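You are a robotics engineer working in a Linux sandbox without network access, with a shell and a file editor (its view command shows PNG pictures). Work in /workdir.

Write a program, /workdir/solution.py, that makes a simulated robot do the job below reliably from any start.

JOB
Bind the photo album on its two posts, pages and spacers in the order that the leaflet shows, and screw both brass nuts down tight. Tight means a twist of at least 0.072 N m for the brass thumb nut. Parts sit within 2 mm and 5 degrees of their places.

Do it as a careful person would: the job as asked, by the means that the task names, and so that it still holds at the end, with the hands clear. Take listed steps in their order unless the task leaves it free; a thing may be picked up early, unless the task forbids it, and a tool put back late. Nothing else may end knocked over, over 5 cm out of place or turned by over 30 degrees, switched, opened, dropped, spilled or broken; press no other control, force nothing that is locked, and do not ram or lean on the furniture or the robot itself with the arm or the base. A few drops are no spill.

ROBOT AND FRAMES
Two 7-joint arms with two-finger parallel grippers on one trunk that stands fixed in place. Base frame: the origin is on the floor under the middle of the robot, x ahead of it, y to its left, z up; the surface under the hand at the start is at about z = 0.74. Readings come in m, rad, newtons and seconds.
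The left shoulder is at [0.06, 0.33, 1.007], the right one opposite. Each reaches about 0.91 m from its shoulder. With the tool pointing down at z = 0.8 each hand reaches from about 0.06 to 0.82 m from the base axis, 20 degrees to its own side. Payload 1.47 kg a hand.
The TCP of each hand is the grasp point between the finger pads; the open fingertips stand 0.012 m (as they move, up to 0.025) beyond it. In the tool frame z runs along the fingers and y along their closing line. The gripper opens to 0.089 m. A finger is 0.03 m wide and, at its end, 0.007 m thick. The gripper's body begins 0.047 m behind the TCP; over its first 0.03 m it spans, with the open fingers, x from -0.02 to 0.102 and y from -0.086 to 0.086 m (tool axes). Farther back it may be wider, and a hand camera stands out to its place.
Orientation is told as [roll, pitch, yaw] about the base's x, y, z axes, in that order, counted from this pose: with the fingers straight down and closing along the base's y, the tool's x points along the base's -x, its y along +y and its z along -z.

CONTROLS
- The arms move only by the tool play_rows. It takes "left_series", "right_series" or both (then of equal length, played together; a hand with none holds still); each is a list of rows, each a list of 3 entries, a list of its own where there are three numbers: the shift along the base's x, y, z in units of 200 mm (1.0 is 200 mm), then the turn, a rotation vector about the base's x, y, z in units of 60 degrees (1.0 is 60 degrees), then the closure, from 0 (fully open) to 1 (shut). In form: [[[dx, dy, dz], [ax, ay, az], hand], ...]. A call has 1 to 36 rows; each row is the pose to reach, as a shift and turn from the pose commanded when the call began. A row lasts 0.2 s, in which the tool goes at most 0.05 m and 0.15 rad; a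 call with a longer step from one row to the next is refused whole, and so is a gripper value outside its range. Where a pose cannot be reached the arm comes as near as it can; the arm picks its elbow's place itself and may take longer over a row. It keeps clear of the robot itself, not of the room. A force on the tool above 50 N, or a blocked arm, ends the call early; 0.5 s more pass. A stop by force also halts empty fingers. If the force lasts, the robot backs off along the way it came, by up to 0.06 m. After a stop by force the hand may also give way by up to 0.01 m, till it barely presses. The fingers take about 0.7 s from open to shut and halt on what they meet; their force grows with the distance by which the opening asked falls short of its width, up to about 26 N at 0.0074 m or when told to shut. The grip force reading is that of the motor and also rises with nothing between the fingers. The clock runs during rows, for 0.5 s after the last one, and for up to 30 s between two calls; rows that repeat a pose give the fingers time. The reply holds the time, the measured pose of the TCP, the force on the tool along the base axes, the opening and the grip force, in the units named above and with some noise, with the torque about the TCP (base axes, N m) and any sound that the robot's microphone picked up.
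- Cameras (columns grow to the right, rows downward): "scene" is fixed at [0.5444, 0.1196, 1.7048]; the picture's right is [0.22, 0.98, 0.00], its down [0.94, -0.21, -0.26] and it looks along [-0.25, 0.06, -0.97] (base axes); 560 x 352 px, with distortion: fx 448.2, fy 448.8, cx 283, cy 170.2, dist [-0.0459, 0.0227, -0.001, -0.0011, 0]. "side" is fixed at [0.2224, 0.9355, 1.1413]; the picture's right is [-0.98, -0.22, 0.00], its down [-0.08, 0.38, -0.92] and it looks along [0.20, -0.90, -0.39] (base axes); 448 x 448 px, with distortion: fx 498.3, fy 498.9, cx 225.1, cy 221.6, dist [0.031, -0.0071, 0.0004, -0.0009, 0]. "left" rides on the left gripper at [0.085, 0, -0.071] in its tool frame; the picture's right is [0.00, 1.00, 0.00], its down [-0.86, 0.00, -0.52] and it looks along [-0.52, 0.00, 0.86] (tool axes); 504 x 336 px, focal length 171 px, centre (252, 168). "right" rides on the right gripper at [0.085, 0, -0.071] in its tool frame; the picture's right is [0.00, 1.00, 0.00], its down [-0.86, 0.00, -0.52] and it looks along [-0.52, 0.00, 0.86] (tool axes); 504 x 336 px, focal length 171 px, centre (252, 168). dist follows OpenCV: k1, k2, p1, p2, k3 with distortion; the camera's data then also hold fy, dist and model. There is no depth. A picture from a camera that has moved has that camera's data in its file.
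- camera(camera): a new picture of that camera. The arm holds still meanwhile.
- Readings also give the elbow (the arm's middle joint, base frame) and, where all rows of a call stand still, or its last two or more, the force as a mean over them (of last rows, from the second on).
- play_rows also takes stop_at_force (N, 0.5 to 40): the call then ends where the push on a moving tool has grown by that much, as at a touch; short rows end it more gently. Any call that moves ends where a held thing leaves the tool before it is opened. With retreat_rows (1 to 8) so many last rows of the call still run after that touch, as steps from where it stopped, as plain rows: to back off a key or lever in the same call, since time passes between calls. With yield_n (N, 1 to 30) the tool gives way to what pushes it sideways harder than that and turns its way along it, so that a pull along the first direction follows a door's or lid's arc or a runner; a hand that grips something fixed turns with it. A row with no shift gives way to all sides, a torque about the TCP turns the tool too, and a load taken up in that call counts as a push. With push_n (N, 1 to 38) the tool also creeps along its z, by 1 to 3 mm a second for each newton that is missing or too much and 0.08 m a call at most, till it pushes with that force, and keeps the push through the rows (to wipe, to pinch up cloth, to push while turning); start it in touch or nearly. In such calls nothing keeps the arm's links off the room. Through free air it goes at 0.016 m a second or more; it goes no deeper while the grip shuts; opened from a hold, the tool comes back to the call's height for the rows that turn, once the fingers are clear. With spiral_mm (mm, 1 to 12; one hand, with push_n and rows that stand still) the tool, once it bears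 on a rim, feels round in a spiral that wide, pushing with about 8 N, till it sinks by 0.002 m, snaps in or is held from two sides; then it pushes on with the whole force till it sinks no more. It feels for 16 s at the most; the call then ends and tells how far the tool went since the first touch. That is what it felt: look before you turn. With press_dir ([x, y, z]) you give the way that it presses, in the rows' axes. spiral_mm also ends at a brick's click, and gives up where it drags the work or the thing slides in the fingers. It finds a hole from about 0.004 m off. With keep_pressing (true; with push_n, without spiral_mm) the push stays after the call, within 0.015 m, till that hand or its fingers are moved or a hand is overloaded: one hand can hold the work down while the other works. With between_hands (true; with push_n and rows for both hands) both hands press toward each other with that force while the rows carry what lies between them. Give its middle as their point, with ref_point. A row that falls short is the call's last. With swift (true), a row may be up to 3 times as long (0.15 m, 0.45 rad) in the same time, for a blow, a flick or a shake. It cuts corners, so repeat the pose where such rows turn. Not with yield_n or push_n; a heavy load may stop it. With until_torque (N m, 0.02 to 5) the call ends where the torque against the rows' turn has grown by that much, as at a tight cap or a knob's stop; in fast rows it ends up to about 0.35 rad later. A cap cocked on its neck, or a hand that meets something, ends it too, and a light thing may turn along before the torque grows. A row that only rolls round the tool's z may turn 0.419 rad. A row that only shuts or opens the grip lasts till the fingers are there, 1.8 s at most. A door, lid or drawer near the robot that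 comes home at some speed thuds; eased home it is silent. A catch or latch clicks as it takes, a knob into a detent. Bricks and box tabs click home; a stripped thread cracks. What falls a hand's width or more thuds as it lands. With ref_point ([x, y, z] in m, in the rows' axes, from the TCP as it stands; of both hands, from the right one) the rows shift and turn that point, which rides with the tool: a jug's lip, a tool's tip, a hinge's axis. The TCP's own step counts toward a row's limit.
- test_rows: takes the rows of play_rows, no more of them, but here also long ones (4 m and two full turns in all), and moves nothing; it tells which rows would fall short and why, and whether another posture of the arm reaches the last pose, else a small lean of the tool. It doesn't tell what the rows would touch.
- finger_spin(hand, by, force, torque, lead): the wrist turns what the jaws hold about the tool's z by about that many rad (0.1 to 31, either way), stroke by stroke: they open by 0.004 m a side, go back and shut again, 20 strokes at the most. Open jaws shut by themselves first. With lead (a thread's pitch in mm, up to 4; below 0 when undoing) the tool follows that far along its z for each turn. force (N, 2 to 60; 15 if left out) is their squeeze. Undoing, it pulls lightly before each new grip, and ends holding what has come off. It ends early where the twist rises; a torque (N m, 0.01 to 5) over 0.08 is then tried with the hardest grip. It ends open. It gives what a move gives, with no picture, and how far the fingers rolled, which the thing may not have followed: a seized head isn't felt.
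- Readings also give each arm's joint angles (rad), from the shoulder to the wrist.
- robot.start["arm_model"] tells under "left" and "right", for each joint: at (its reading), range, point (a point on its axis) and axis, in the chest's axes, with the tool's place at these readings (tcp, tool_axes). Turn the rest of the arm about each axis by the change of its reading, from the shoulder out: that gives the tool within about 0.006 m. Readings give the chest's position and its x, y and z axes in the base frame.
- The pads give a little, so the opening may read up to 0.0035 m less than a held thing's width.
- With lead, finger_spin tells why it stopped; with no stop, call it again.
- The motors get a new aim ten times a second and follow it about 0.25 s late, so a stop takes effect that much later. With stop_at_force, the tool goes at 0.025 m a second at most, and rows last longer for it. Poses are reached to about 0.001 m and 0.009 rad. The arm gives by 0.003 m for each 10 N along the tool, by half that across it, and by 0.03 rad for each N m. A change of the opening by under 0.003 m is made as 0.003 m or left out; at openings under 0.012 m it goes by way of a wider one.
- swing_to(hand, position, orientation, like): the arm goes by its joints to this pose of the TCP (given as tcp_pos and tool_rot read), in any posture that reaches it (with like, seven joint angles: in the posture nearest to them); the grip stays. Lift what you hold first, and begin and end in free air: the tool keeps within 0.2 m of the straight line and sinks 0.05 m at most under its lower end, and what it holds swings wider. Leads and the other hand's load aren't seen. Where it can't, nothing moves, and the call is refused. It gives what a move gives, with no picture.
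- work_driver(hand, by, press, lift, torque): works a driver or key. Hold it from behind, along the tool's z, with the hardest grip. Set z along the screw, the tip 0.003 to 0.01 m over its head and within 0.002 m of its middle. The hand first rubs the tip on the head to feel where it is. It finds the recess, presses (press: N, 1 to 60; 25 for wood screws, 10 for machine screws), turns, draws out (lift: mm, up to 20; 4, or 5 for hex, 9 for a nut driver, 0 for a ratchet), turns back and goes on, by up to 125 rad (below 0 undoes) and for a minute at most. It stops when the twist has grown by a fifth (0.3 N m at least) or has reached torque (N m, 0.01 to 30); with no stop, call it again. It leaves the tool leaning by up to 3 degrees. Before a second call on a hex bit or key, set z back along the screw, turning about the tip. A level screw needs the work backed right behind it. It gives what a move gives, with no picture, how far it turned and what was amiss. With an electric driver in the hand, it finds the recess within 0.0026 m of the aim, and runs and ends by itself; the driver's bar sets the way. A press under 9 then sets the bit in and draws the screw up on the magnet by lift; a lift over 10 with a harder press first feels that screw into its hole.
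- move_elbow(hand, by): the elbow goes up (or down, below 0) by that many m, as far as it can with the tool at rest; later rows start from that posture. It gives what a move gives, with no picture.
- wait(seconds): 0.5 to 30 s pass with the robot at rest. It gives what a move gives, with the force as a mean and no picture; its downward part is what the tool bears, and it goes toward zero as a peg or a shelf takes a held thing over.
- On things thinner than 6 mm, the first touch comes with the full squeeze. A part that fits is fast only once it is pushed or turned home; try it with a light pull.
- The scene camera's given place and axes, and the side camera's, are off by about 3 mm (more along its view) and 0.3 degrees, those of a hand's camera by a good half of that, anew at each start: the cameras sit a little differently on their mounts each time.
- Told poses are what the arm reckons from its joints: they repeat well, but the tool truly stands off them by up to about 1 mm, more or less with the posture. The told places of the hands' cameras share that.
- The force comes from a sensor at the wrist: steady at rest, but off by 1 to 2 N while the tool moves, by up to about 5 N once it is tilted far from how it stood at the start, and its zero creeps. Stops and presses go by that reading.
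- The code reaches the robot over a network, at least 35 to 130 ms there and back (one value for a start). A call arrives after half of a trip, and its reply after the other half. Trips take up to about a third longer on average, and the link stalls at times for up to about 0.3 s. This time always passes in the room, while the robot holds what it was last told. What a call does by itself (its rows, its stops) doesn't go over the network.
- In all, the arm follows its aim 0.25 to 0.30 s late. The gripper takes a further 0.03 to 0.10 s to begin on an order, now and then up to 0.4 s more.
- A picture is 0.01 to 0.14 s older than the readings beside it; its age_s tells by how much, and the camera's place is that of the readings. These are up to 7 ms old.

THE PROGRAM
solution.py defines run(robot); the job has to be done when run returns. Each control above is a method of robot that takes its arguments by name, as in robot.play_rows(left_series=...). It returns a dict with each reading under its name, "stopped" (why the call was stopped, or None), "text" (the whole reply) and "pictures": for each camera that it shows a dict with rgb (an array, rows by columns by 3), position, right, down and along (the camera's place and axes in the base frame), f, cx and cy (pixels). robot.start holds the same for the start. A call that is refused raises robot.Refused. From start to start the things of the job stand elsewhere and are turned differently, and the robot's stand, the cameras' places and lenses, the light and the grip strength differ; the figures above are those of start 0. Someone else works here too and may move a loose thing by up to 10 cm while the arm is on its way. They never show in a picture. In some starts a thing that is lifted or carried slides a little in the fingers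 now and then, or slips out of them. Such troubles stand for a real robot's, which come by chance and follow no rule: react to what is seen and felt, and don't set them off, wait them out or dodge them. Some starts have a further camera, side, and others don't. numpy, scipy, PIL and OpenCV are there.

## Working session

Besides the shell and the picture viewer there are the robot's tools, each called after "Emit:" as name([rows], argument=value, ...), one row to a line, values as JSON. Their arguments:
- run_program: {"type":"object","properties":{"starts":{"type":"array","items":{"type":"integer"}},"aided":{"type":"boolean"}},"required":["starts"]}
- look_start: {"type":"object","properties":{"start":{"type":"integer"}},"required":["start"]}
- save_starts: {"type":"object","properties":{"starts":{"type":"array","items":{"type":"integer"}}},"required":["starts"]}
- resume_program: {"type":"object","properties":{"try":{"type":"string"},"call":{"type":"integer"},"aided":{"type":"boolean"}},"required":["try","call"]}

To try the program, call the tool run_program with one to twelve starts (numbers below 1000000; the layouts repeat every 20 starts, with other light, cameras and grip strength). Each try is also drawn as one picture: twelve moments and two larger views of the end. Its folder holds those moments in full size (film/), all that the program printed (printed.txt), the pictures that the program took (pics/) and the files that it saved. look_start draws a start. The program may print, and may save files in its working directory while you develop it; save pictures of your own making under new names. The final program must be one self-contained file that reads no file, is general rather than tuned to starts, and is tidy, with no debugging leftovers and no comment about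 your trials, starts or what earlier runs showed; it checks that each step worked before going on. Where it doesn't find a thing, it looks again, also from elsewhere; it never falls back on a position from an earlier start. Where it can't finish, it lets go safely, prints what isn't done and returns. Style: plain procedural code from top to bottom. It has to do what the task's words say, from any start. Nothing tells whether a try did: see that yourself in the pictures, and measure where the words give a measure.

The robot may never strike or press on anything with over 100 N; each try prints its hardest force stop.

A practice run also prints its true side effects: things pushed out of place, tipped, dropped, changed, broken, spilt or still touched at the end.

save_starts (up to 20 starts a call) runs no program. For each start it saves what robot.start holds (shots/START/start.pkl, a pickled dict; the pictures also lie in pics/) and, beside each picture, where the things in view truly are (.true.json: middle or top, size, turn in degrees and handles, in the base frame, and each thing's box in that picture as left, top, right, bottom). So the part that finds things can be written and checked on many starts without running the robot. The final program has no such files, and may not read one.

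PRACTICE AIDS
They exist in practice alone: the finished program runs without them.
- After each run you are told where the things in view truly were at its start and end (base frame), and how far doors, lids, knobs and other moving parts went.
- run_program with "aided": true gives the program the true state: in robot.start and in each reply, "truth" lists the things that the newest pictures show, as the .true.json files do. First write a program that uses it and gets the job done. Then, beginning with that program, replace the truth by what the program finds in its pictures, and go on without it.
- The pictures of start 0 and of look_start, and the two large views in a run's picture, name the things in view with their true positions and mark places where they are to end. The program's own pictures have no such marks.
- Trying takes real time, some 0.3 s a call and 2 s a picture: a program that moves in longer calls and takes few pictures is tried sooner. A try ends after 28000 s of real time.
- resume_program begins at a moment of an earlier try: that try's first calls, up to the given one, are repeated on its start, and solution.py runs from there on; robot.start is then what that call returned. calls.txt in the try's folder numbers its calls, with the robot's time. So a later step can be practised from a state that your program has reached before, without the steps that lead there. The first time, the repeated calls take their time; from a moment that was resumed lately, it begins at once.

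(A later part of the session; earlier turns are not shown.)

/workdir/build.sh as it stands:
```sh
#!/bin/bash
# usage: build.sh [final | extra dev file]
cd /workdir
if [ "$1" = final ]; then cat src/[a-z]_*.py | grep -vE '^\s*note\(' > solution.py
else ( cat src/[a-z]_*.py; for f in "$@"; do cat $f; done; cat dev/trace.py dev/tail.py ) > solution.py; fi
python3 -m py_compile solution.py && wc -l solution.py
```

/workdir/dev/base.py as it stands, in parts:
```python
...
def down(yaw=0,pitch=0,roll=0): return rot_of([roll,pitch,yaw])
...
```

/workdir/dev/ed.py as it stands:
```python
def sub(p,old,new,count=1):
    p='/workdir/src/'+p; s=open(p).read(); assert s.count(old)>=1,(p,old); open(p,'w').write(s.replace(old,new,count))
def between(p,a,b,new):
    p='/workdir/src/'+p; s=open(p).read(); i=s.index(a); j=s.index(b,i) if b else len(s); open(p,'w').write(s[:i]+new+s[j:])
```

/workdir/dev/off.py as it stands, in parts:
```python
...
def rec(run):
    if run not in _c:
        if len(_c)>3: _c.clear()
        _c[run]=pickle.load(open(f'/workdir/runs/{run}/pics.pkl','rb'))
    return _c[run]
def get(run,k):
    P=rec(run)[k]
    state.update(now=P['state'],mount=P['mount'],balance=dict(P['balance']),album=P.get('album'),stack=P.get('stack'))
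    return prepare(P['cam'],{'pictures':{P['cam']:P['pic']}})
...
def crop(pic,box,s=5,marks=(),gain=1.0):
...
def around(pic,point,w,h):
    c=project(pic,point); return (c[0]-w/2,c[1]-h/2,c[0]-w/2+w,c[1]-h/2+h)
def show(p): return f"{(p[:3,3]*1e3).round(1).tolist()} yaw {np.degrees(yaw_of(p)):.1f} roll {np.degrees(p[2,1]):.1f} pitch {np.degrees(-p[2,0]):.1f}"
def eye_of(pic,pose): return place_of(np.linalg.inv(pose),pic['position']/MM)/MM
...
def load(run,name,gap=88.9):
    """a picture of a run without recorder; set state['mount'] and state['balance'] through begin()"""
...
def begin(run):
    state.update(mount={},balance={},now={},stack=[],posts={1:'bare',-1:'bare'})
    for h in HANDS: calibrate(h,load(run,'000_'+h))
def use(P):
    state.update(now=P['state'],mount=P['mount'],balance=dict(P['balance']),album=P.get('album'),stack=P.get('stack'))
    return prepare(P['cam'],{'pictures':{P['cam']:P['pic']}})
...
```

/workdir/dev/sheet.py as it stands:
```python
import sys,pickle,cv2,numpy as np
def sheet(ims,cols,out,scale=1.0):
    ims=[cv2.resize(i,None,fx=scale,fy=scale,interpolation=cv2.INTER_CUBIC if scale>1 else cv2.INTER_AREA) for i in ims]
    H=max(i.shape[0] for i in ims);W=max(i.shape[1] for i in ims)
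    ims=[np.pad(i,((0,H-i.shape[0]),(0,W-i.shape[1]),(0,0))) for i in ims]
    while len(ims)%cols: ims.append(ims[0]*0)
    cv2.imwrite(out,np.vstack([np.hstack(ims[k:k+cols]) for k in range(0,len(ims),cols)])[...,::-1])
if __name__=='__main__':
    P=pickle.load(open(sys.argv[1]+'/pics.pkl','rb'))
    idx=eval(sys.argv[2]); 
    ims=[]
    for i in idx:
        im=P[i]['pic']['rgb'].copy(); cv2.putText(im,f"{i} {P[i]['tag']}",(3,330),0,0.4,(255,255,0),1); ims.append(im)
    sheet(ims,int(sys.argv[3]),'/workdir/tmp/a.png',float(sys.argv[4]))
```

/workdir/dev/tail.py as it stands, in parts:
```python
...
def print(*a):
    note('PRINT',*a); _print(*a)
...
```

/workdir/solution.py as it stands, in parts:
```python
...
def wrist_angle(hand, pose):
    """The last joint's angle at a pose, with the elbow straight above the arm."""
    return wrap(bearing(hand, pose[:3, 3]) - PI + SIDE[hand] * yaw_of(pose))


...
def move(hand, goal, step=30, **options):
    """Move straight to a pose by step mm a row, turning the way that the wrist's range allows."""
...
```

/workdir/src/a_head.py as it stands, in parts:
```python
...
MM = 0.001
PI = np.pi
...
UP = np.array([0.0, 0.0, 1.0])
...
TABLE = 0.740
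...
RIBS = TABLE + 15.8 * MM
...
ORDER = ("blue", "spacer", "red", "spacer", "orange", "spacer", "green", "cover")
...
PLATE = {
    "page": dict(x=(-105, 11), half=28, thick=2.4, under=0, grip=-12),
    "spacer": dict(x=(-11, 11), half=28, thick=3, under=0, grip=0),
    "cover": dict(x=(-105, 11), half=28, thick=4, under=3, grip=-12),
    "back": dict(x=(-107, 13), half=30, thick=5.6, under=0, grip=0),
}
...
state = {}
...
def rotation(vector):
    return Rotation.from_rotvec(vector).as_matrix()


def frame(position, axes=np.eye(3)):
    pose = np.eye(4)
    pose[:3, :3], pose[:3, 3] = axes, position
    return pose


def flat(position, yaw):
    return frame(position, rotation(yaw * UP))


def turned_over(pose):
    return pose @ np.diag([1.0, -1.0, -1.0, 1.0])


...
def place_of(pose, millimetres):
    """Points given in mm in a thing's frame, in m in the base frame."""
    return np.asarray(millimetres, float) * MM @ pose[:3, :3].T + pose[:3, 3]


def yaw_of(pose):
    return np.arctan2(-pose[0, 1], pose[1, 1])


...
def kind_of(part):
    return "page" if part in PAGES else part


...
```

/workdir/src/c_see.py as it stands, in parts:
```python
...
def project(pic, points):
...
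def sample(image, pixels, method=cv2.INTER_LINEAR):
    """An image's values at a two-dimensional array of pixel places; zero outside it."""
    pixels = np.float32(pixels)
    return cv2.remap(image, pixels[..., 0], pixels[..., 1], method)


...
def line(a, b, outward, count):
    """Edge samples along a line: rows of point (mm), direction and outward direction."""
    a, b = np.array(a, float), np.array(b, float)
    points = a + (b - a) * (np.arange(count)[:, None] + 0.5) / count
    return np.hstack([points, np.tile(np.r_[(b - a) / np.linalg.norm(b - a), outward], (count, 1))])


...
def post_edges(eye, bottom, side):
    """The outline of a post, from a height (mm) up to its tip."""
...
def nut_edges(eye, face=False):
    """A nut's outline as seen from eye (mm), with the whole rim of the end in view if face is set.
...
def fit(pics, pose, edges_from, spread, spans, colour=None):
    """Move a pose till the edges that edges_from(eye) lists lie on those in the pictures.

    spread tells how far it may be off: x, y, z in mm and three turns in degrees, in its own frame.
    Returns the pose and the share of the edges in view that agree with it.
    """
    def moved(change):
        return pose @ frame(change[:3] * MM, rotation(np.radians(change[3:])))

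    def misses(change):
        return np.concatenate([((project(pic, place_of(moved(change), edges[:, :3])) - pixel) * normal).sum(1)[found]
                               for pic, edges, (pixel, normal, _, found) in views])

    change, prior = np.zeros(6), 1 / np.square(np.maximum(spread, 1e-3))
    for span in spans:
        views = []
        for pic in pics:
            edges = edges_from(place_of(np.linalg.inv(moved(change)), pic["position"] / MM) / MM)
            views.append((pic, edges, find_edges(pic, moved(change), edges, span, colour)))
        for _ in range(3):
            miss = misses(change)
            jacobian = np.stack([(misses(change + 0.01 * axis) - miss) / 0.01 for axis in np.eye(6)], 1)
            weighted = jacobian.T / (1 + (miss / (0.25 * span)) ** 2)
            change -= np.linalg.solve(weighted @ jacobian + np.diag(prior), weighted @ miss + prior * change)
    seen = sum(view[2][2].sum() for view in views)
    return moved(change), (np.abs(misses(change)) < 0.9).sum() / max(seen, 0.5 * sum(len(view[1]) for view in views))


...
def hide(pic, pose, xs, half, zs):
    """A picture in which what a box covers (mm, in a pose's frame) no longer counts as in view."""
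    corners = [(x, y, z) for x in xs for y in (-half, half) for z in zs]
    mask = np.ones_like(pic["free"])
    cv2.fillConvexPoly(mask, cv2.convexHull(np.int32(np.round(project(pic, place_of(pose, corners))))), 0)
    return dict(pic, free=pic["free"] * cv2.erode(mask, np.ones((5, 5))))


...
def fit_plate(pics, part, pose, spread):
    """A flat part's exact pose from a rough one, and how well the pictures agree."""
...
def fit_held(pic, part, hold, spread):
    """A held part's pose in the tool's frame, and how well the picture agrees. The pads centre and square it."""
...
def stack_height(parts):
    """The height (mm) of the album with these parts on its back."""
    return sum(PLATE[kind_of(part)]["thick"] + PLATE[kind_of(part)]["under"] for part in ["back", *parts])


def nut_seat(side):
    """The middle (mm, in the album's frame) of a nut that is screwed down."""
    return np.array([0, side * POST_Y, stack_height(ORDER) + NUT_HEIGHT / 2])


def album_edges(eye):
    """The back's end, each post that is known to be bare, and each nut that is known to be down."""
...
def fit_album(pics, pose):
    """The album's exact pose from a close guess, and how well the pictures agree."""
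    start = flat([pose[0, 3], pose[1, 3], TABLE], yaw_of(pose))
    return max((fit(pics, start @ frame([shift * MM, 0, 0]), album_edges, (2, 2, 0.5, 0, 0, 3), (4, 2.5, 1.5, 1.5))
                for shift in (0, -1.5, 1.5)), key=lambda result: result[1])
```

View /workdir/tmp/a.png

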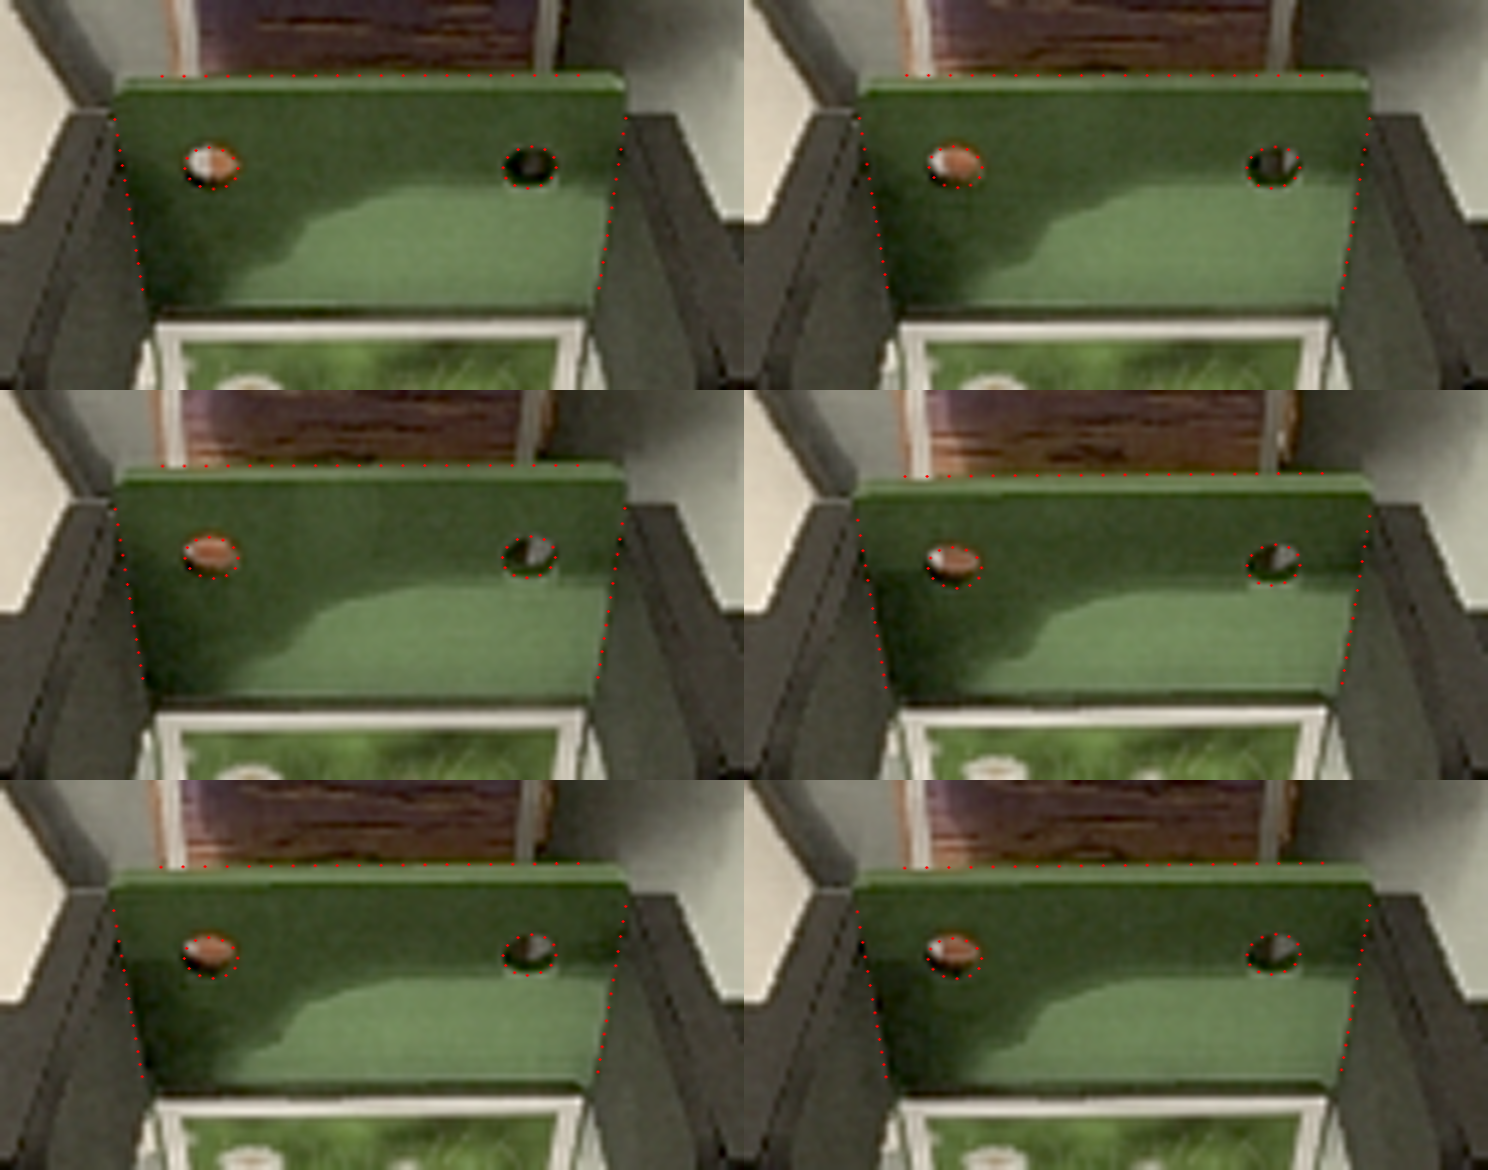

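```bash
cd /workdir && cat > dev/r77.py <<'E'
exec(open('/workdir/dev/off.py').read())
run='045_start77'; begin(run)
a=load(run,'294_left'); b=load(run,'296_left')
rough=flat([0.317+0.052,0.18,RIBS],0)
pose,share=fit_plate([a,b],'green',rough,(3,3,2,1,1,4))
p=load(run,'302_left',55); hold=np.linalg.inv(p['tool'])@pose
hold,s=fit_held(p,'green',hold,0.5)
state.update(stack=['blue','spacer','red','spacer','orange','spacer'])
p=load(run,'310_left',55); A=p['tool']@hold@frame([0.04,0,0])
state['album']=flat([*A[:2,3],TABLE],yaw_of(A)); print('prior',show(state['album']))
ims=[]
for k,n in enumerate((310,322,335,348,361,374)):
    p=load(run,f'{n}_left',55)
    A=p['tool']@hold@frame([0.04,0,0]); print('   believed',show(A))
    hold,s=fit_held(p,'green',hold,0.5+min(3*k,6)/3)
    pl=PLATE['page']; hp=hide(p,p['tool']@hold,pl['x'],pl['half'],(0,2.4))
    start=state['album']
    for shift in (0,-1.5,1.5):
        r=fit([hp],flat([*start[:2,3],TABLE],yaw_of(start))@frame([shift*MM,0,0]),album_edges,(2,2,0.5,0,0,3),(4,2.5,1.5,1.5)); print('      ',shift,show(r[0]),round(r[1],2))
    alb,s2=fit_album([hp],state['album']); state['album']=alb
    print(n,'| album',show(alb),round(s2,2))
    ims.append(crop(p,(195,85,310,145),6,[(place_of(alb,album_edges(eye_of(p,alb))[:,:3]),(255,0,0))],1.3))
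sheet(ims,2,'tmp/a.png')
E
python3 dev/r77.py
```

```text
prior [357.9, 44.9, 740.0] yaw -20.2 roll 0.0 pitch -0.0
   believed [357.9, 44.9, 789.3] yaw -20.2 roll -0.1 pitch -0.1
       0 [359.2, 44.3, 739.9] yaw -19.4 roll 0.0 pitch 0.0 0.73
       -1.5 [355.3, 46.8, 739.9] yaw -20.4 roll 0.0 pitch 0.0 0.76
       1.5 [359.2, 44.3, 739.9] yaw -19.4 roll 0.0 pitch 0.0 0.73
310 | album [355.3, 46.8, 739.9] yaw -20.4 roll 0.0 pitch 0.0 0.76
   believed [354.3, 44.7, 789.0] yaw -20.1 roll -0.5 pitch 0.1
       0 [355.2, 47.5, 740.0] yaw -18.7 roll -0.0 pitch 0.0 0.59
       -1.5 [355.1, 47.5, 740.0] yaw -18.7 roll -0.0 pitch 0.0 0.62
       1.5 [355.3, 47.6, 740.0] yaw -18.7 roll -0.0 pitch 0.0 0.55
322 | album [355.1, 47.5, 740.0] yaw -18.7 roll -0.0 pitch 0.0 0.62
   believed [354.7, 45.2, 789.6] yaw -18.4 roll -0.7 pitch -0.0
       0 [355.4, 47.8, 740.0] yaw -17.9 roll 0.0 pitch 0.0 0.56
       -1.5 [354.6, 47.5, 740.0] yaw -20.0 roll -0.0 pitch 0.0 0.59
       1.5 [355.4, 47.7, 740.0] yaw -18.1 roll 0.0 pitch -0.0 0.56
335 | album [354.6, 47.5, 740.0] yaw -20.0 roll -0.0 pitch 0.0 0.59
   believed [353.7, 45.2, 790.3] yaw -19.6 roll -0.9 pitch -0.5
       0 [356.0, 47.5, 740.0] yaw -21.7 roll -0.0 pitch 0.0 0.55
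       -1.5 [354.9, 47.1, 739.9] yaw -19.7 roll 0.0 pitch 0.0 0.53
       1.5 [356.0, 47.5, 740.0] yaw -21.7 roll -0.0 pitch 0.0 0.56
348 | album [356.0, 47.5, 740.0] yaw -21.7 roll -0.0 pitch 0.0 0.56
   believed [355.6, 44.6, 791.2] yaw -19.6 roll -0.8 pitch -0.8
       0 [356.1, 47.2, 740.0] yaw -20.6 roll -0.0 pitch 0.0 0.58
       -1.5 [354.4, 47.5, 740.0] yaw -20.1 roll 0.0 pitch 0.0 0.59
       1.5 [356.1, 47.2, 740.0] yaw -20.5 roll -0.0 pitch 0.0 0.59
361 | album [354.4, 47.5, 740.0] yaw -20.1 roll 0.0 pitch 0.0 0.59
   believed [355.5, 44.5, 792.1] yaw -19.7 roll -0.7 pitch -1.3
       0 [354.8, 46.6, 739.9] yaw -20.2 roll 0.0 pitch -0.0 0.67
       -1.5 [354.9, 46.6, 739.9] yaw -20.2 roll 0.0 pitch -0.0 0.65
       1.5 [354.9, 46.7, 740.0] yaw -20.2 roll 0.0 pitch -0.0 0.67
374 | album [354.8, 46.6, 739.9] yaw -20.2 roll 0.0 pitch -0.0 0.67
```

View /workdir/tmp/a.png

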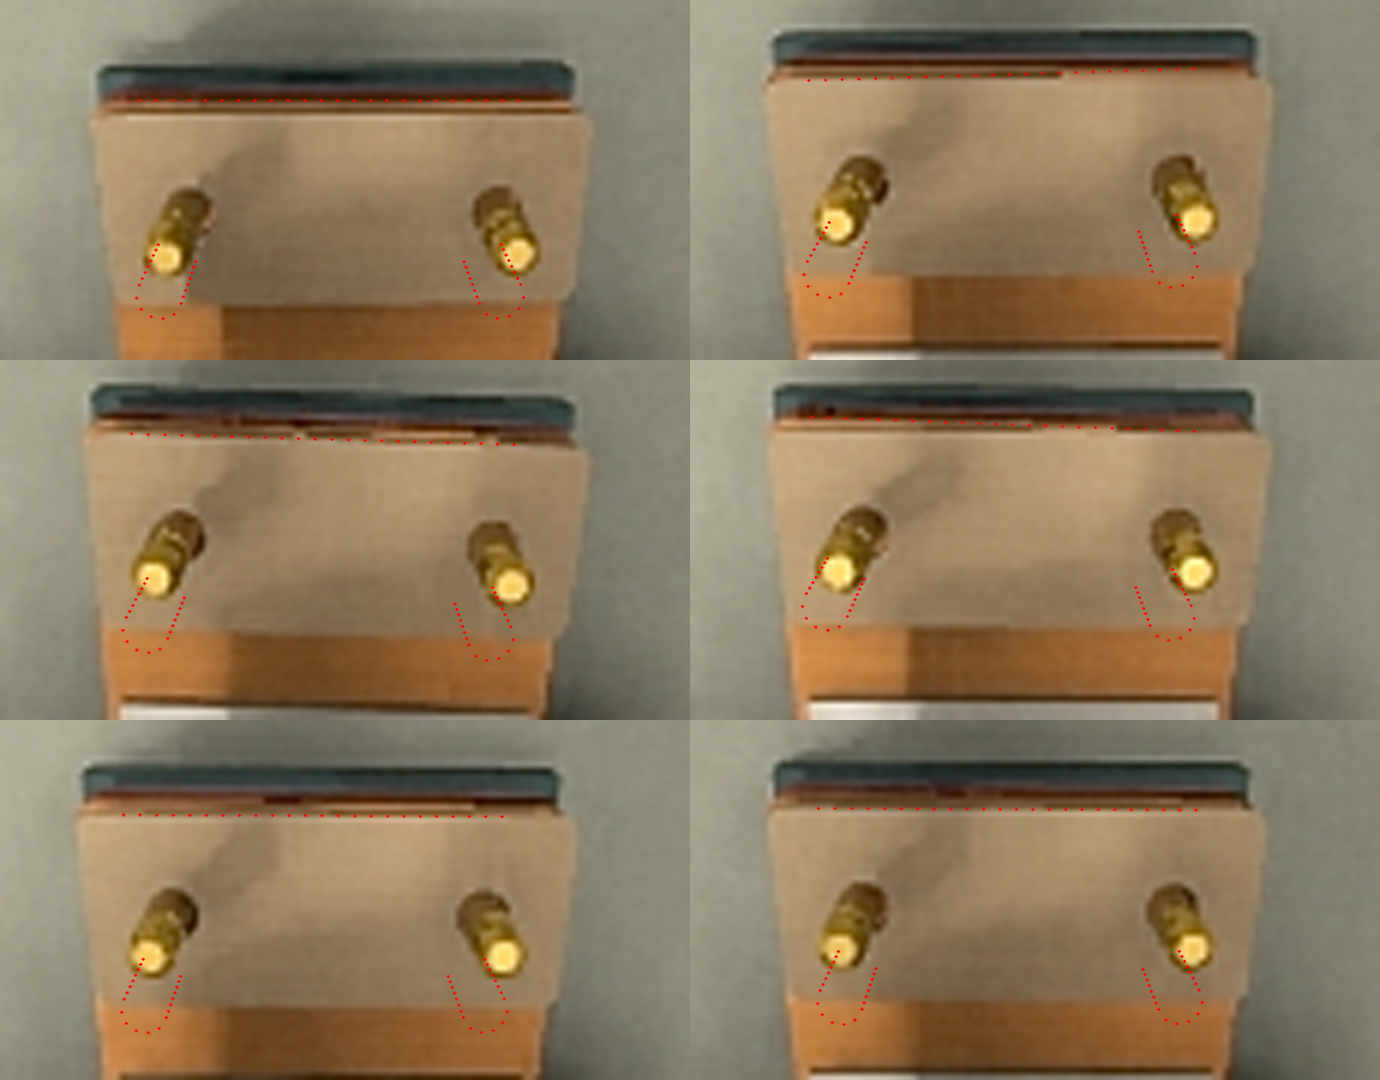

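```bash
cd /workdir && cat dev/trace.py dev/tail.py | head -70; ls runs/*/pics.pkl | sed 's#runs/##; s#/pics.pkl##' | tr '\n' ' '; df -h /workdir | tail -1; nproc
```

```text
TRACE=['locate','is_seated','find_on_posts','thread_on','centre_on','fit_album','calibrate','grasp','fit_held','find_part','fit_nut','find_board','examine_nut','pick_nut','loose_nuts','hole_depth','binding_place','put_on_post','droop','nut_lift','shows_posts','measure_album','find_album','spin']


# ======== development recorder ========
import pickle, traceback, time
np.set_printoptions(precision=2, suppress=True, linewidth=200)
_NAME={'blue':'lake page','red':'poppies page','orange':'sunset page','green':'daisies page','spacer':'spacer strip','cover':'album cover','back':'album back'}
_PICS=[]; _LOG=[]; _print=print
def note(*a):
    _LOG.append('# '+' '.join(str(x) for x in a))
def print(*a):
    note('PRINT',*a); _print(*a)
def _brief(r,h):
    return f"p{(np.array(r[h+'_tcp_pos'])*1e3).round(1).tolist()} r{r[h+'_tool_rot']} F{r[h+'_ft_force']} T{r[h+'_wrist_torque']} w{r[h+'_width']*1e3:.1f} g{r[h+'_grasp_force']} j3={r[h+'_joint angles'][2]:.2f} j7={r[h+'_joint angles'][6]:.2f}"
class _Proxy:
    def __init__(s,robot): s._r=robot; s.start=robot.start; s.Refused=robot.Refused; s.n=0
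    def __getattr__(s,name):
        def call(**k):
            import sys
            f=sys._getframe(1); chain=[]
            while f and len(chain)<6:
                if f.f_code.co_name not in ('command','play','run','<listcomp>','<genexpr>','wrapped'): chain.append(f.f_code.co_name)
                if f.f_code.co_name=='run': break
                f=f.f_back
            tag='<'.join(chain)
            s.n+=1
            try: r=getattr(s._r,name)(**k)
            except Exception as e:
                _LOG.append(f'{s.n} {name} {tag} REFUSED {e}'); raise
            r0=r; r={**state['now'],**r}
            if name=='camera' and not _PICS: _LOG.append(str(list(r0))+r0['text'][:600])
            h=k.get('hand') or ('left' if 'left_series' in k else 'right' if 'right_series' in k else None)
            opts={a:b for a,b in k.items() if not a.endswith('_series') and a not in ('hand','like','position','orientation')}
            line=f"{s.n} t{r['clock']:.1f} {name} {tag} {opts or ''}"
            if h: line+=f" {h[0].upper()} "+_brief(r,h)
            if name=='play_rows' and not r['stopped']:
                g=state['aim'][h][:3,3]+np.array(k[h+'_series'][-1][0])*0.2; line+=f" E{((np.array(r[h+'_tcp_pos'])-g)*1e3).round(1).tolist()}"
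            if name=='camera':
                line+=f" PIC{len(_PICS)}"
                _PICS.append(dict(tag=f"{s.n} {tag}",cam=k['camera'],pic=r['pictures'][k['camera']],state={a:b for a,b in r.items() if a!='pictures'},
                    mount=dict(state.get('mount',{})),balance=dict(state.get('balance',{})),album=state.get('album'),stack=list(state.get('stack',[]))))
            if r['stopped']: line+=' STOP:'+r['stopped'][:160]
            _LOG.append(line)
            if name!='camera':
                for l in r['text'].split('\n'):
                    if l.strip() and not l.startswith(('left_','right_','chest','clock','stops so','left joints','right joints')) and not (r['stopped'] and r['stopped'][:30] in l): _LOG.append('      > '+l[:400])
            return r0
        return call
def true_poses(part):
    tr=state['now'].get('truth') or []
    out=[]
    for t in tr:
        if t['name']==_NAME.get(part,'brass thumb nut'):
            off={'page':52,'spacer':0,'cover':47,'back':47}.get(kind_of(part),0)
            T=flat(t['centre'],np.radians(t['yaw']+90)); out.append((flat(place_of(T,(off,0,0)),yaw_of(T)),t))
    return out
def lean_of(pose): return np.arccos(np.clip(abs(pose[2, 2]), 0, 1))
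def _show(p): return f"{(p[:3,3]*1e3).round(1).tolist()} yaw {np.degrees(yaw_of(p)):.1f} lean {np.degrees(lean_of(p)):.1f}"
def _fmt(x):
    if isinstance(x,np.ndarray) and x.shape==(4,4): return _show(x)
    if isinstance(x,(tuple,list)): return '('+', '.join(_fmt(y) for y in x)+')'
    if isinstance(x,dict): return 'pic' if 'rgb' in x else '{'+', '.join(f'{a}: {_fmt(b)}' for a,b in x.items())+'}'
    if isinstance(x,(float,np.floating)): return f'{x:.4g}'
    if isinstance(x,np.ndarray): return str(x.round(4).tolist()) if x.size<10 else 'array'
    return str(x)[:40]
def _trace(name):
    fn=globals().get(name)
    if not fn: return
    def wrapped(*a,**k):
        try: r=fn(*a,**k)
003_start4 004_start2 004_start4 006_start4 007_start4 008_start4 009_start2 009_start4 010_start4 011_start1 011_start4 012_start4 013_start4 014_start4 015_start4 016_start4 017_start4 018_start4 019_start0 019_start1 019_start2 019_start3 019_start4 019_start5 019_start6 019_start7 019_start8 019_start9 020_start10 020_start11 020_start14 020_start16 020_start17 020_start18 020_start19 021_start4 022_start0 022_start4 023_start12 023_start2 023_start4 023_start9 024_start12 025_start10 025_start12 025_start19 025_start2 025_start4 025_start9 026_start9 027_start9 028_start12 029_start9 030_start4 031_start0 031_start1 031_start3 031_start5 031_start6 031_start9 032_start11 032_start13 032_start14 032_start3 032_start7 032_start8 033_start11 033_start14 033_start15 033_start16 033_start17 033_start18 033_start8 034_start20 034_start21 034_start26 034_start27 036_start20 036_start21 036_start22 036_start23 037_start20 037_start21 037_start22 037_start23 038_start20 038_start24 039_start24 039_start25 039_start26 039_start27 039_start28 039_start29 040_start27 040_start29 040_start30 040_start31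 040_start32 040_start33 041_start42 041_start43 041_start44 041_start45 041_start46 041_start47 042_start48 042_start49 042_start50 042_start51 044_start53 044_start64 044_start65 044_start66 044_start67 044_start68 044_start69 044_start70 044_start71 044_start72 044_start73 044_start74 /dev/vda        252G  8.0G   74G  10% /
2
```

```bash
cd /workdir && cat > dev/alb.py <<'E'
exec(open('/workdir/dev/off.py').read())
import collections
def contrast(pic,pose,edges,cap):
    pixels=project(pic,place_of(pose,edges[:,:3]))
    along=project(pic,place_of(pose,edges[:,:3]+0.1*edges[:,3:6]))-pixels
    normal=along[:,::-1]*[1,-1]/(np.linalg.norm(along,axis=1,keepdims=True)+1e-9)
    a,b=(sample(pic['image'],(pixels+k*normal)[None])[0] for k in (1,-1))
    free=sample(pic['free'],pixels[None])[0]
    return np.linalg.norm(a-b,axis=1),free
rng=np.random.default_rng(0); out=[]
runs=sys.argv[2:]
for run in runs:
    R=rec(run); last=None
    for i,P in enumerate(R):
        if 'thread_on' not in P['tag'] or P['album'] is None: continue
        if i+1<len(R) and 'thread_on' in R[i+1]['tag'] and int(R[i+1]['tag'].split()[0])-int(P['tag'].split()[0])<6: continue
        if last==len(P['stack']): continue
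        last=len(P['stack'])
        pic=use(P); state['posts']={1:'bare',-1:'bare'}
        if len(P['stack'])>=8: continue
        part=ORDER[len(P['stack'])]; pl=PLATE[kind_of(part)]
        hold=turned_over(frame([(-pl['grip']-1)*MM,0,0.0175]))
        hold=pic['tool']@hold
        hold=frame(hold[:3,3],rotation((yaw_of(pic['tool'])+PI)*UP))
        hp=hide(pic,hold,pl['x'],pl['half'],(-pl['under'],pl['thick']))
        A=P['album']; A=flat([*A[:2,3],TABLE],yaw_of(A)); c=[]
        for x in (-4,-3,-1.5,0,1.5,3,4):
            pose,share=fit([hp],A@frame([x*MM,0,0]),album_edges,(2,2,0.5,0,0,3),(4,2.5,1.5,1.5))
            v,free=contrast(hp,pose,album_edges(eye_of(hp,pose)),0)
            off=(np.linalg.inv(A)@pose)
            c.append(dict(x=x,off=np.r_[off[:2,3]/MM,np.degrees(yaw_of(off))],share=share,v=v,free=free,pose=pose))
        out.append(dict(run=run,i=i,n=len(P['stack']),c=c))
pickle.dump(out,open(sys.argv[1],'wb')); print(len(out))
E
(OMP_NUM_THREADS=1 python3 dev/alb.py tmp/alb1.pkl $(cd runs; ls -d 031_* 032_* 033_* 019_*) &  OMP_NUM_THREADS=1 python3 dev/alb.py tmp/alb2.pkl $(cd runs; ls -d 034_* 039_* 040_* 041_* 042_* 020_*); wait)
```

```text
93
152
```

```bash
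cd /workdir && cat > dev/alb2.py <<'E'
import pickle,numpy as np
np.set_printoptions(precision=2,suppress=True,linewidth=200)
D=pickle.load(open('tmp/alb1.pkl','rb'))+pickle.load(open('tmp/alb2.pkl','rb'))
def con(c,cap,posts=False):
    v,f=c['v'],c['free']
    if posts: v,f=v[24:],f[24:]
    return (np.minimum(v/cap,1)*f).mean()
scores={'share':lambda c:c['share']}
for cap in (20,40,80):
    scores[f'con{cap}']=lambda c,cap=cap:con(c,cap)
    scores[f'share+con{cap}']=lambda c,cap=cap:c['share']+con(c,cap)
    scores[f'posts{cap}']=lambda c,cap=cap:con(c,cap,True)
    scores[f'share*posts{cap}']=lambda c,cap=cap:c['share']*con(c,cap,True)
for name,s in scores.items():
    bad=0;m=[]
    for d in D:
        near=[c for c in d['c'] if np.linalg.norm(c['off'][:2])<1.3]; far=[c for c in d['c'] if np.linalg.norm(c['off'][:2])>2.2]
        if not near or not far: continue
        m.append(max(map(s,near))/max(map(s,far)))
    m=np.array(m); print(f'{name:16s} n {len(m)} wrong {(m<1).sum()} ratios',np.sort(m)[:10],np.median(m).round(2))
print('no near',[(d['run'],d['i'],d['n']) for d in D if not [c for c in d['c'] if np.linalg.norm(c['off'][:2])<1.3]])
s=scores['posts40']
print('near posts40',np.percentile([max(map(s,[c for c in d['c'] if np.linalg.norm(c['off'][:2])<1.3]),default=np.nan) for d in D],[0,2,10,50]))
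E
python3 dev/alb2.py
```

```text
share            n 216 wrong 9 ratios [0.72 0.75 0.79 0.92 0.94 0.96 0.96 0.98 0.98 1.  ] 1.28
con20            n 216 wrong 1 ratios [0.89 1.02 1.09 1.09 1.12 1.12 1.13 1.13 1.13 1.13] 1.24
share+con20      n 216 wrong 3 ratios [0.91 0.92 0.98 1.05 1.07 1.07 1.09 1.11 1.11 1.12] 1.28
posts20          n 216 wrong 2 ratios [0.89 0.98 1.11 1.12 1.13 1.13 1.14 1.14 1.15 1.16] 1.33
share*posts20    n 216 wrong 2 ratios [0.87 0.9  1.   1.16 1.18 1.22 1.23 1.26 1.27 1.28] 1.74
con40            n 216 wrong 2 ratios [0.93 0.98 1.03 1.17 1.18 1.19 1.2  1.22 1.24 1.24] 1.41
share+con40      n 216 wrong 2 ratios [0.85 0.91 1.02 1.03 1.12 1.14 1.14 1.14 1.17 1.18] 1.36
posts40          n 216 wrong 2 ratios [0.91 0.94 1.14 1.26 1.28 1.28 1.29 1.31 1.31 1.32] 1.53
share*posts40    n 216 wrong 1 ratios [0.95 1.05 1.08 1.31 1.34 1.39 1.42 1.42 1.43 1.44] 2.02
con80            n 216 wrong 3 ratios [0.73 0.86 1.   1.07 1.08 1.1  1.14 1.17 1.18 1.2 ] 1.52
share+con80      n 216 wrong 4 ratios [0.72 0.82 0.92 0.99 1.04 1.06 1.09 1.1  1.11 1.13] 1.41
posts80          n 216 wrong 2 ratios [0.88 0.89 1.05 1.13 1.21 1.29 1.29 1.31 1.32 1.32] 1.72
share*posts80    n 216 wrong 2 ratios [0.87 0.99 1.11 1.23 1.32 1.32 1.37 1.38 1.38 1.4 ] 2.28
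no near [('031_start1', 29, 3), ('031_start3', 55, 6), ('031_start3', 75, 7), ('031_start5', 53, 7), ('031_start9', 22, 1), ('031_start9', 28, 2), ('031_start9', 40, 4), ('031_start9', 46, 5), ('031_start9', 52, 6), ('032_start13', 18, 1), ('032_start3', 60, 7), ('032_start7', 60, 7), ('034_start21', 44, 2), ('034_start21', 62, 3), ('041_start43', 62, 7), ('041_start44', 34, 3), ('041_start44', 41, 4), ('041_start47', 20, 1), ('042_start49', 29, 2), ('042_start50', 36, 3)]
near posts40 [nan nan nan nan]
```

```bash
cd /workdir && cat > dev/alb3.py <<'E'
exec(open('/workdir/dev/off.py').read())
D=pickle.load(open('tmp/alb1.pkl','rb'))+pickle.load(open('tmp/alb2.pkl','rb'))
def con(c,cap=40): return (np.minimum(c['v'][24:]/cap,1)*c['free'][24:]).mean()
new=lambda c:c['share']*con(c)
ims=[];best=[]
for d in D:
    b=max(d['c'],key=new); o=max([c for c in d['c'] if abs(c['x'])<2],key=lambda c:c['share'])
    best.append(con(b))
    diff=np.linalg.norm(b['off'][:2]-o['off'][:2])
    if diff>0.7 or np.linalg.norm(b['off'][:2])>1.8 or con(b)<0.7:
        print(d['run'],d['i'],d['n'],'new',b['x'],b['off'],round(b['share'],2),round(con(b),2),'old',o['off'],round(o['share'],2),round(con(o),2))
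        p=get(d['run'],d['i']); state['posts']={1:'bare',-1:'bare'}
        im=crop(p,around(p,place_of(b['pose'],(2,0,20)),100,54),3.6,[(place_of(c['pose'],album_edges(eye_of(p,c['pose']))[:,:3]),col) for c,col in ((o,(0,255,255)),(b,(255,0,0)))],1.3)
        cv2.putText(im,f"{d['run']} {d['i']}",(3,12),0,0.4,(255,255,255),1); ims.append(im)
print(np.percentile(best,[0,2,10,50]))
sheet(ims[:24],4,'tmp/a.png')
E
python3 dev/alb3.py
```

```text
031_start1 29 3 new 1.5 [1.8  0.39 0.08] 0.85 0.8 old [1.78 0.39 0.07] 0.85 0.8
031_start3 55 6 new 3 [ 2.58 -0.57 -1.97] 0.29 0.33 old [ 1.51 -1.   -0.77] 0.27 0.3
033_start17 33 3 new 4 [0.26 0.14 0.08] 0.88 0.68 old [0.16 0.1  0.15] 0.85 0.67
033_start17 47 5 new 0 [0.4  0.89 0.  ] 0.76 0.61 old [0.4  0.89 0.  ] 0.76 0.61
034_start21 44 2 new 1.5 [-0.14  2.11  0.42] 0.7 0.9 old [-0.14  2.11  0.42] 0.7 0.9
034_start21 62 3 new 0 [-1.05 -2.   -0.1 ] 0.86 0.86 old [-1.06 -1.99 -0.08] 0.86 0.86
041_start43 62 7 new 0 [-2.64  0.23  0.36] 0.71 0.89 old [-2.68  0.22  0.46] 0.71 0.89
041_start44 34 3 new -3 [-0.81  1.67  0.15] 0.89 0.83 old [-0.8   1.67  0.15] 0.89 0.83
041_start47 40 4 new 1.5 [ 0.69 -0.71  0.45] 0.42 0.42 old [ 0.69 -0.71  0.45] 0.42 0.42
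[0.33 0.73 0.84 0.94]
```

View /workdir/tmp/a.png

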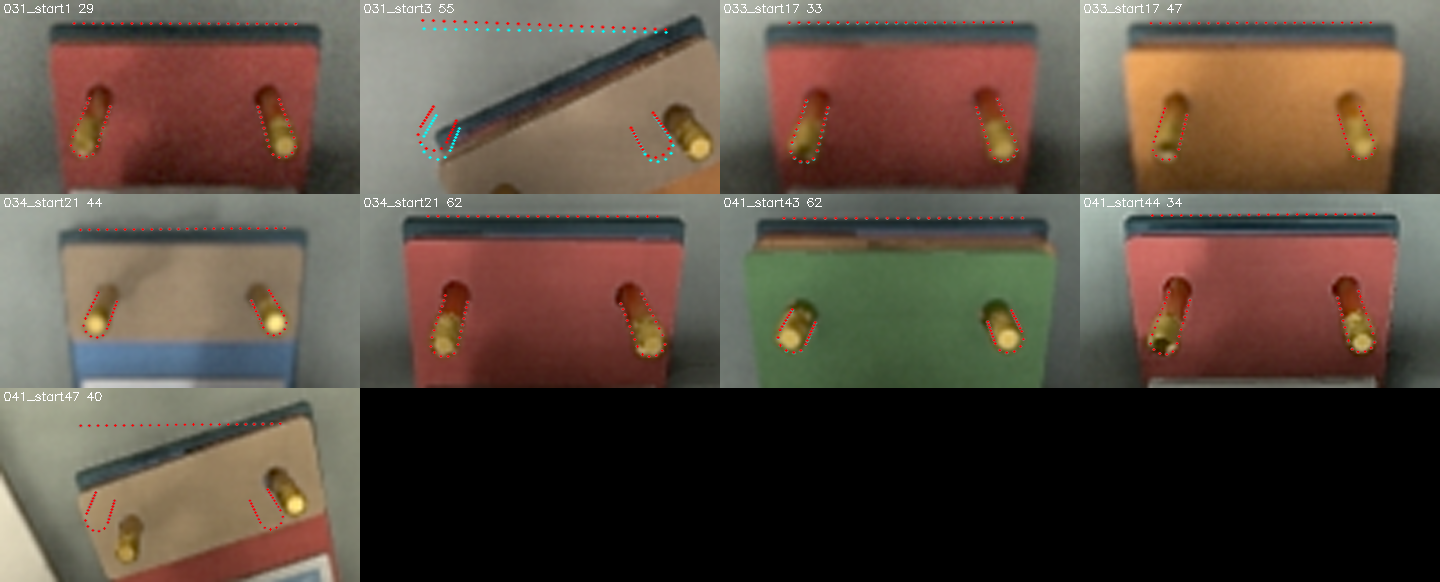

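```bash
cd /workdir && cat dev/ed.py && grep -n "def find_edges" -A 12 src/c_see.py && grep -n "def album_edges" -A 20 src/*.py | cut -c1-170 && grep -n "next(view" src/*.py
```

```text
def sub(p,old,new,count=1):
    p='/workdir/src/'+p; s=open(p).read(); assert s.count(old)>=1,(p,old); open(p,'w').write(s.replace(old,new,count))
def between(p,a,b,new):
    p='/workdir/src/'+p; s=open(p).read(); i=s.index(a); j=s.index(b,i) if b else len(s); open(p,'w').write(s[:i]+new+s[j:])
209:def find_edges(pic, pose, edges, span, colour):
210-    """Search span pixels across each edge: for where a colour ends, or without one for the sharpest change.
211-
212-    Returns the pixel found, the edge's normal in the picture, and whether it is in view and was found.
213-    """
214-    pixels = project(pic, place_of(pose, edges[:, :3]))
215-    along = project(pic, place_of(pose, edges[:, :3] + 0.1 * edges[:, 3:6])) - pixels
216-    normal = along[:, ::-1] * [1, -1] / (np.linalg.norm(along, axis=1, keepdims=True) + 1e-9)
217-    outward = project(pic, place_of(pose, edges[:, :3] + 0.1 * edges[:, 6:9])) - pixels
218-    normal *= np.where((normal * outward).sum(1) < 0, -1, 1)[:, None]
219-    steps = np.arange(-span - 2, span + 2.01, 0.25)
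220-    path = pixels[:, None] + normal[:, None] * steps[None, :, None]
221-    if colour:
src/c_see.py:333:def album_edges(eye):
src/c_see.py-334-    """The back's end, each post that is known to be bare, and each nut that is known to be down."""
src/c_see.py-335-    edges = [line((13, -26, 0), (13, 26, 0), (1, 0, 0), 24)]
src/c_see.py-336-    for side, post in state["posts"].items():
src/c_see.py-337-        if post == "capped":
src/c_see.py-338-            edges.append(nut_edges(eye - nut_seat(side), True) + np.r_[nut_seat(side), np.zeros(6)])
src/c_see.py-339-        elif post == "bare":
src/c_see.py-340-            edges.append(post_edges(eye, stack_height(state["stack"]) + 1, side))
src/c_see.py-341-    return np.vstack(edges)
src/c_see.py-342-
src/c_see.py-343-
src/c_see.py-344-def fit_album(pics, pose):
src/c_see.py-345-    """The album's exact pose from a close guess, and how well the pictures agree."""
src/c_see.py-346-    start = flat([pose[0, 3], pose[1, 3], TABLE], yaw_of(pose))
src/c_see.py-347-    return max((fit(pics, start @ frame([shift * MM, 0, 0]), album_edges, (2, 2, 0.5, 0, 0, 3), (4, 2.5, 1.5, 1.5))
src/c_see.py-348-                for shift in (0, -1.5, 1.5)), key=lambda result: result[1])
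src/c_see.py-349-
src/c_see.py-350-
src/f_nutsee.py:72:        move(hand, next(view for view in views if abs(wrist_angle(hand, view)) < 2.9))
```

```bash
cd /workdir && python3 - <<'E'
import sys; sys.path.insert(0,'dev')
from ed import *
between('c_see.py','def find_edges(','    steps = np.arange(-span - 2','''def project_edges(pic, pose, edges):
    """Each edge sample's pixel, and its outward normal in the picture."""
    pixels = project(pic, place_of(pose, edges[:, :3]))
    along = project(pic, place_of(pose, edges[:, :3] + 0.1 * edges[:, 3:6])) - pixels
    normal = along[:, ::-1] * [1, -1] / (np.linalg.norm(along, axis=1, keepdims=True) + 1e-9)
    outward = project(pic, place_of(pose, edges[:, :3] + 0.1 * edges[:, 6:9])) - pixels
    return pixels, normal * np.where((normal * outward).sum(1) < 0, -1, 1)[:, None]


def contrast(pic, pose, edges_from):
    """From 0 to 1, how much a picture changes across the edges that edges_from(eye) lists."""
    pixels, normal = project_edges(pic, pose, edges_from(eye_of(pic, pose)))
    inside, outside = sample(pic["image"], [pixels - normal, pixels + normal])
    return np.mean(np.minimum(np.linalg.norm(outside - inside, axis=1) / 40, 1) * sample(pic["free"], [pixels]))


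def find_edges(pic, pose, edges, span, colour):
    """Search span pixels across each edge: for where a colour ends, or without one for the sharpest change.

    Returns the pixel found, the edge's normal in the picture, and whether it is in view and was found.
    """
    pixels, normal = project_edges(pic, pose, edges)
''')
sub('c_see.py','''            edges = edges_from(place_of(np.linalg.inv(moved(change)), pic["position"] / MM) / MM)
''','''            edges = edges_from(eye_of(pic, moved(change)))
''')
sub('c_see.py','''def project_edges(''','''def eye_of(pic, pose):
    """The place (mm) of a picture's camera in a thing's frame."""
    return place_of(np.linalg.inv(pose), pic["position"] / MM) / MM


def project_edges(''')
between('c_see.py','def album_edges(eye):','\n\n\n# ---' if '\n\n\n# ---' in open('src/c_see.py').read().split('def album_edges')[1] else None,'''def fastener_edges(eye):
    """The outline of each post that is known to be bare, and of each nut that is known to be down."""
    edges = []
    for side, post in state["posts"].items():
        if post == "capped":
            edges.append(nut_edges(eye - nut_seat(side), True) + np.r_[nut_seat(side), np.zeros(6)])
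        elif post == "bare":
            edges.append(post_edges(eye, stack_height(state["stack"]) + 1, side))
    return np.vstack(edges)


def album_edges(eye):
    return np.vstack([line((13, -26, 0), (13, 26, 0), (1, 0, 0), 24), fastener_edges(eye)])


def fit_album(pics, pose):
    """The album's exact pose from a close guess, and how well the pictures agree.

    The pages' ends can be mistaken for the back's, so the posts and nuts decide between the fits.
    """
    start = flat([pose[0, 3], pose[1, 3], TABLE], yaw_of(pose))
    fits = [fit(pics, start @ frame([shift * MM, 0, 0]), album_edges, (2, 2, 0.5, 0, 0, 3), (4, 2.5, 1.5, 1.5))
            for shift in (0, -1.5, 1.5, -3, 3)]
    return max(fits, key=lambda result: result[1] * sum(contrast(pic, result[0], fastener_edges) for pic in pics))


''')
sub('f_nutsee.py','move(hand, next(view for view in views if abs(wrist_angle(hand, view)) < 2.9))','move(hand, min(views, key=lambda view: max(abs(wrist_angle(hand, view)), 2.9)))')
E
./build.sh final && diff dev/final_v2.py solution.py; git -C /workdir status 2>/dev/null | head -1; python3 dev/r77.py | grep -E "album|prior"
```

```text
1628 solution.py
593,594c593,595
< def find_edges(pic, pose, edges, span, colour):
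<     """Search span pixels across each edge: for where a colour ends, or without one for the sharpest change.
---
> def eye_of(pic, pose):
>     """The place (mm) of a picture's camera in a thing's frame."""
>     return place_of(np.linalg.inv(pose), pic["position"] / MM) / MM
596,597c597,599
<     Returns the pixel found, the edge's normal in the picture, and whether it is in view and was found.
<     """
---
> 
> def project_edges(pic, pose, edges):
>     """Each edge sample's pixel, and its outward normal in the picture."""
602c604,619
<     normal *= np.where((normal * outward).sum(1) < 0, -1, 1)[:, None]
---
>     return pixels, normal * np.where((normal * outward).sum(1) < 0, -1, 1)[:, None]
> 
> 
> def contrast(pic, pose, edges_from):
>     """From 0 to 1, how much a picture changes across the edges that edges_from(eye) lists."""
>     pixels, normal = project_edges(pic, pose, edges_from(eye_of(pic, pose)))
>     inside, outside = sample(pic["image"], [pixels - normal, pixels + normal])
>     return np.mean(np.minimum(np.linalg.norm(outside - inside, axis=1) / 40, 1) * sample(pic["free"], [pixels]))
> 
> 
> def find_edges(pic, pose, edges, span, colour):
>     """Search span pixels across each edge: for where a colour ends, or without one for the sharpest change.
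> 
>     Returns the pixel found, the edge's normal in the picture, and whether it is in view and was found.
>     """
>     pixels, normal = project_edges(pic, pose, edges)
634c651
<             edges = edges_from(place_of(np.linalg.inv(moved(change)), pic["position"] / MM) / MM)
---
>             edges = edges_from(eye_of(pic, moved(change)))
717,719c734,736
< def album_edges(eye):
<     """The back's end, each post that is known to be bare, and each nut that is known to be down."""
<     edges = [line((13, -26, 0), (13, 26, 0), (1, 0, 0), 24)]
---
> def fastener_edges(eye):
>     """The outline of each post that is known to be bare, and of each nut that is known to be down."""
>     edges = []
727a745,748
> def album_edges(eye):
>     return np.vstack([line((13, -26, 0), (13, 26, 0), (1, 0, 0), 24), fastener_edges(eye)])
> 
> 
729c750,753
<     """The album's exact pose from a close guess, and how well the pictures agree."""
---
>     """The album's exact pose from a close guess, and how well the pictures agree.
> 
>     The pages' ends can be mistaken for the back's, so the posts and nuts decide between the fits.
>     """
731,732c755,757
<     return max((fit(pics, start @ frame([shift * MM, 0, 0]), album_edges, (2, 2, 0.5, 0, 0, 3), (4, 2.5, 1.5, 1.5))
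<                 for shift in (0, -1.5, 1.5)), key=lambda result: result[1])
---
>     fits = [fit(pics, start @ frame([shift * MM, 0, 0]), album_edges, (2, 2, 0.5, 0, 0, 3), (4, 2.5, 1.5, 1.5))
>             for shift in (0, -1.5, 1.5, -3, 3)]
>     return max(fits, key=lambda result: result[1] * sum(contrast(pic, result[0], fastener_edges) for pic in pics))
1271c1296
<         move(hand, next(view for view in views if abs(wrist_angle(hand, view)) < 2.9))
---
>         move(hand, min(views, key=lambda view: max(abs(wrist_angle(hand, view)), 2.9)))
prior [357.9, 44.9, 740.0] yaw -20.2 roll 0.0 pitch -0.0
310 | album [359.3, 44.3, 739.9] yaw -19.4 roll 0.0 pitch 0.0 0.73
322 | album [359.5, 44.1, 739.9] yaw -20.2 roll 0.0 pitch 0.0 0.73
335 | album [359.5, 44.1, 740.0] yaw -20.0 roll 0.0 pitch 0.0 0.77
348 | album [359.7, 44.3, 739.9] yaw -20.6 roll 0.0 pitch 0.0 0.8
361 | album [359.7, 44.4, 739.9] yaw -20.3 roll 0.0 pitch 0.0 0.76
374 | album [360.1, 44.2, 739.9] yaw -19.9 roll 0.0 pitch 0.0 0.7
```

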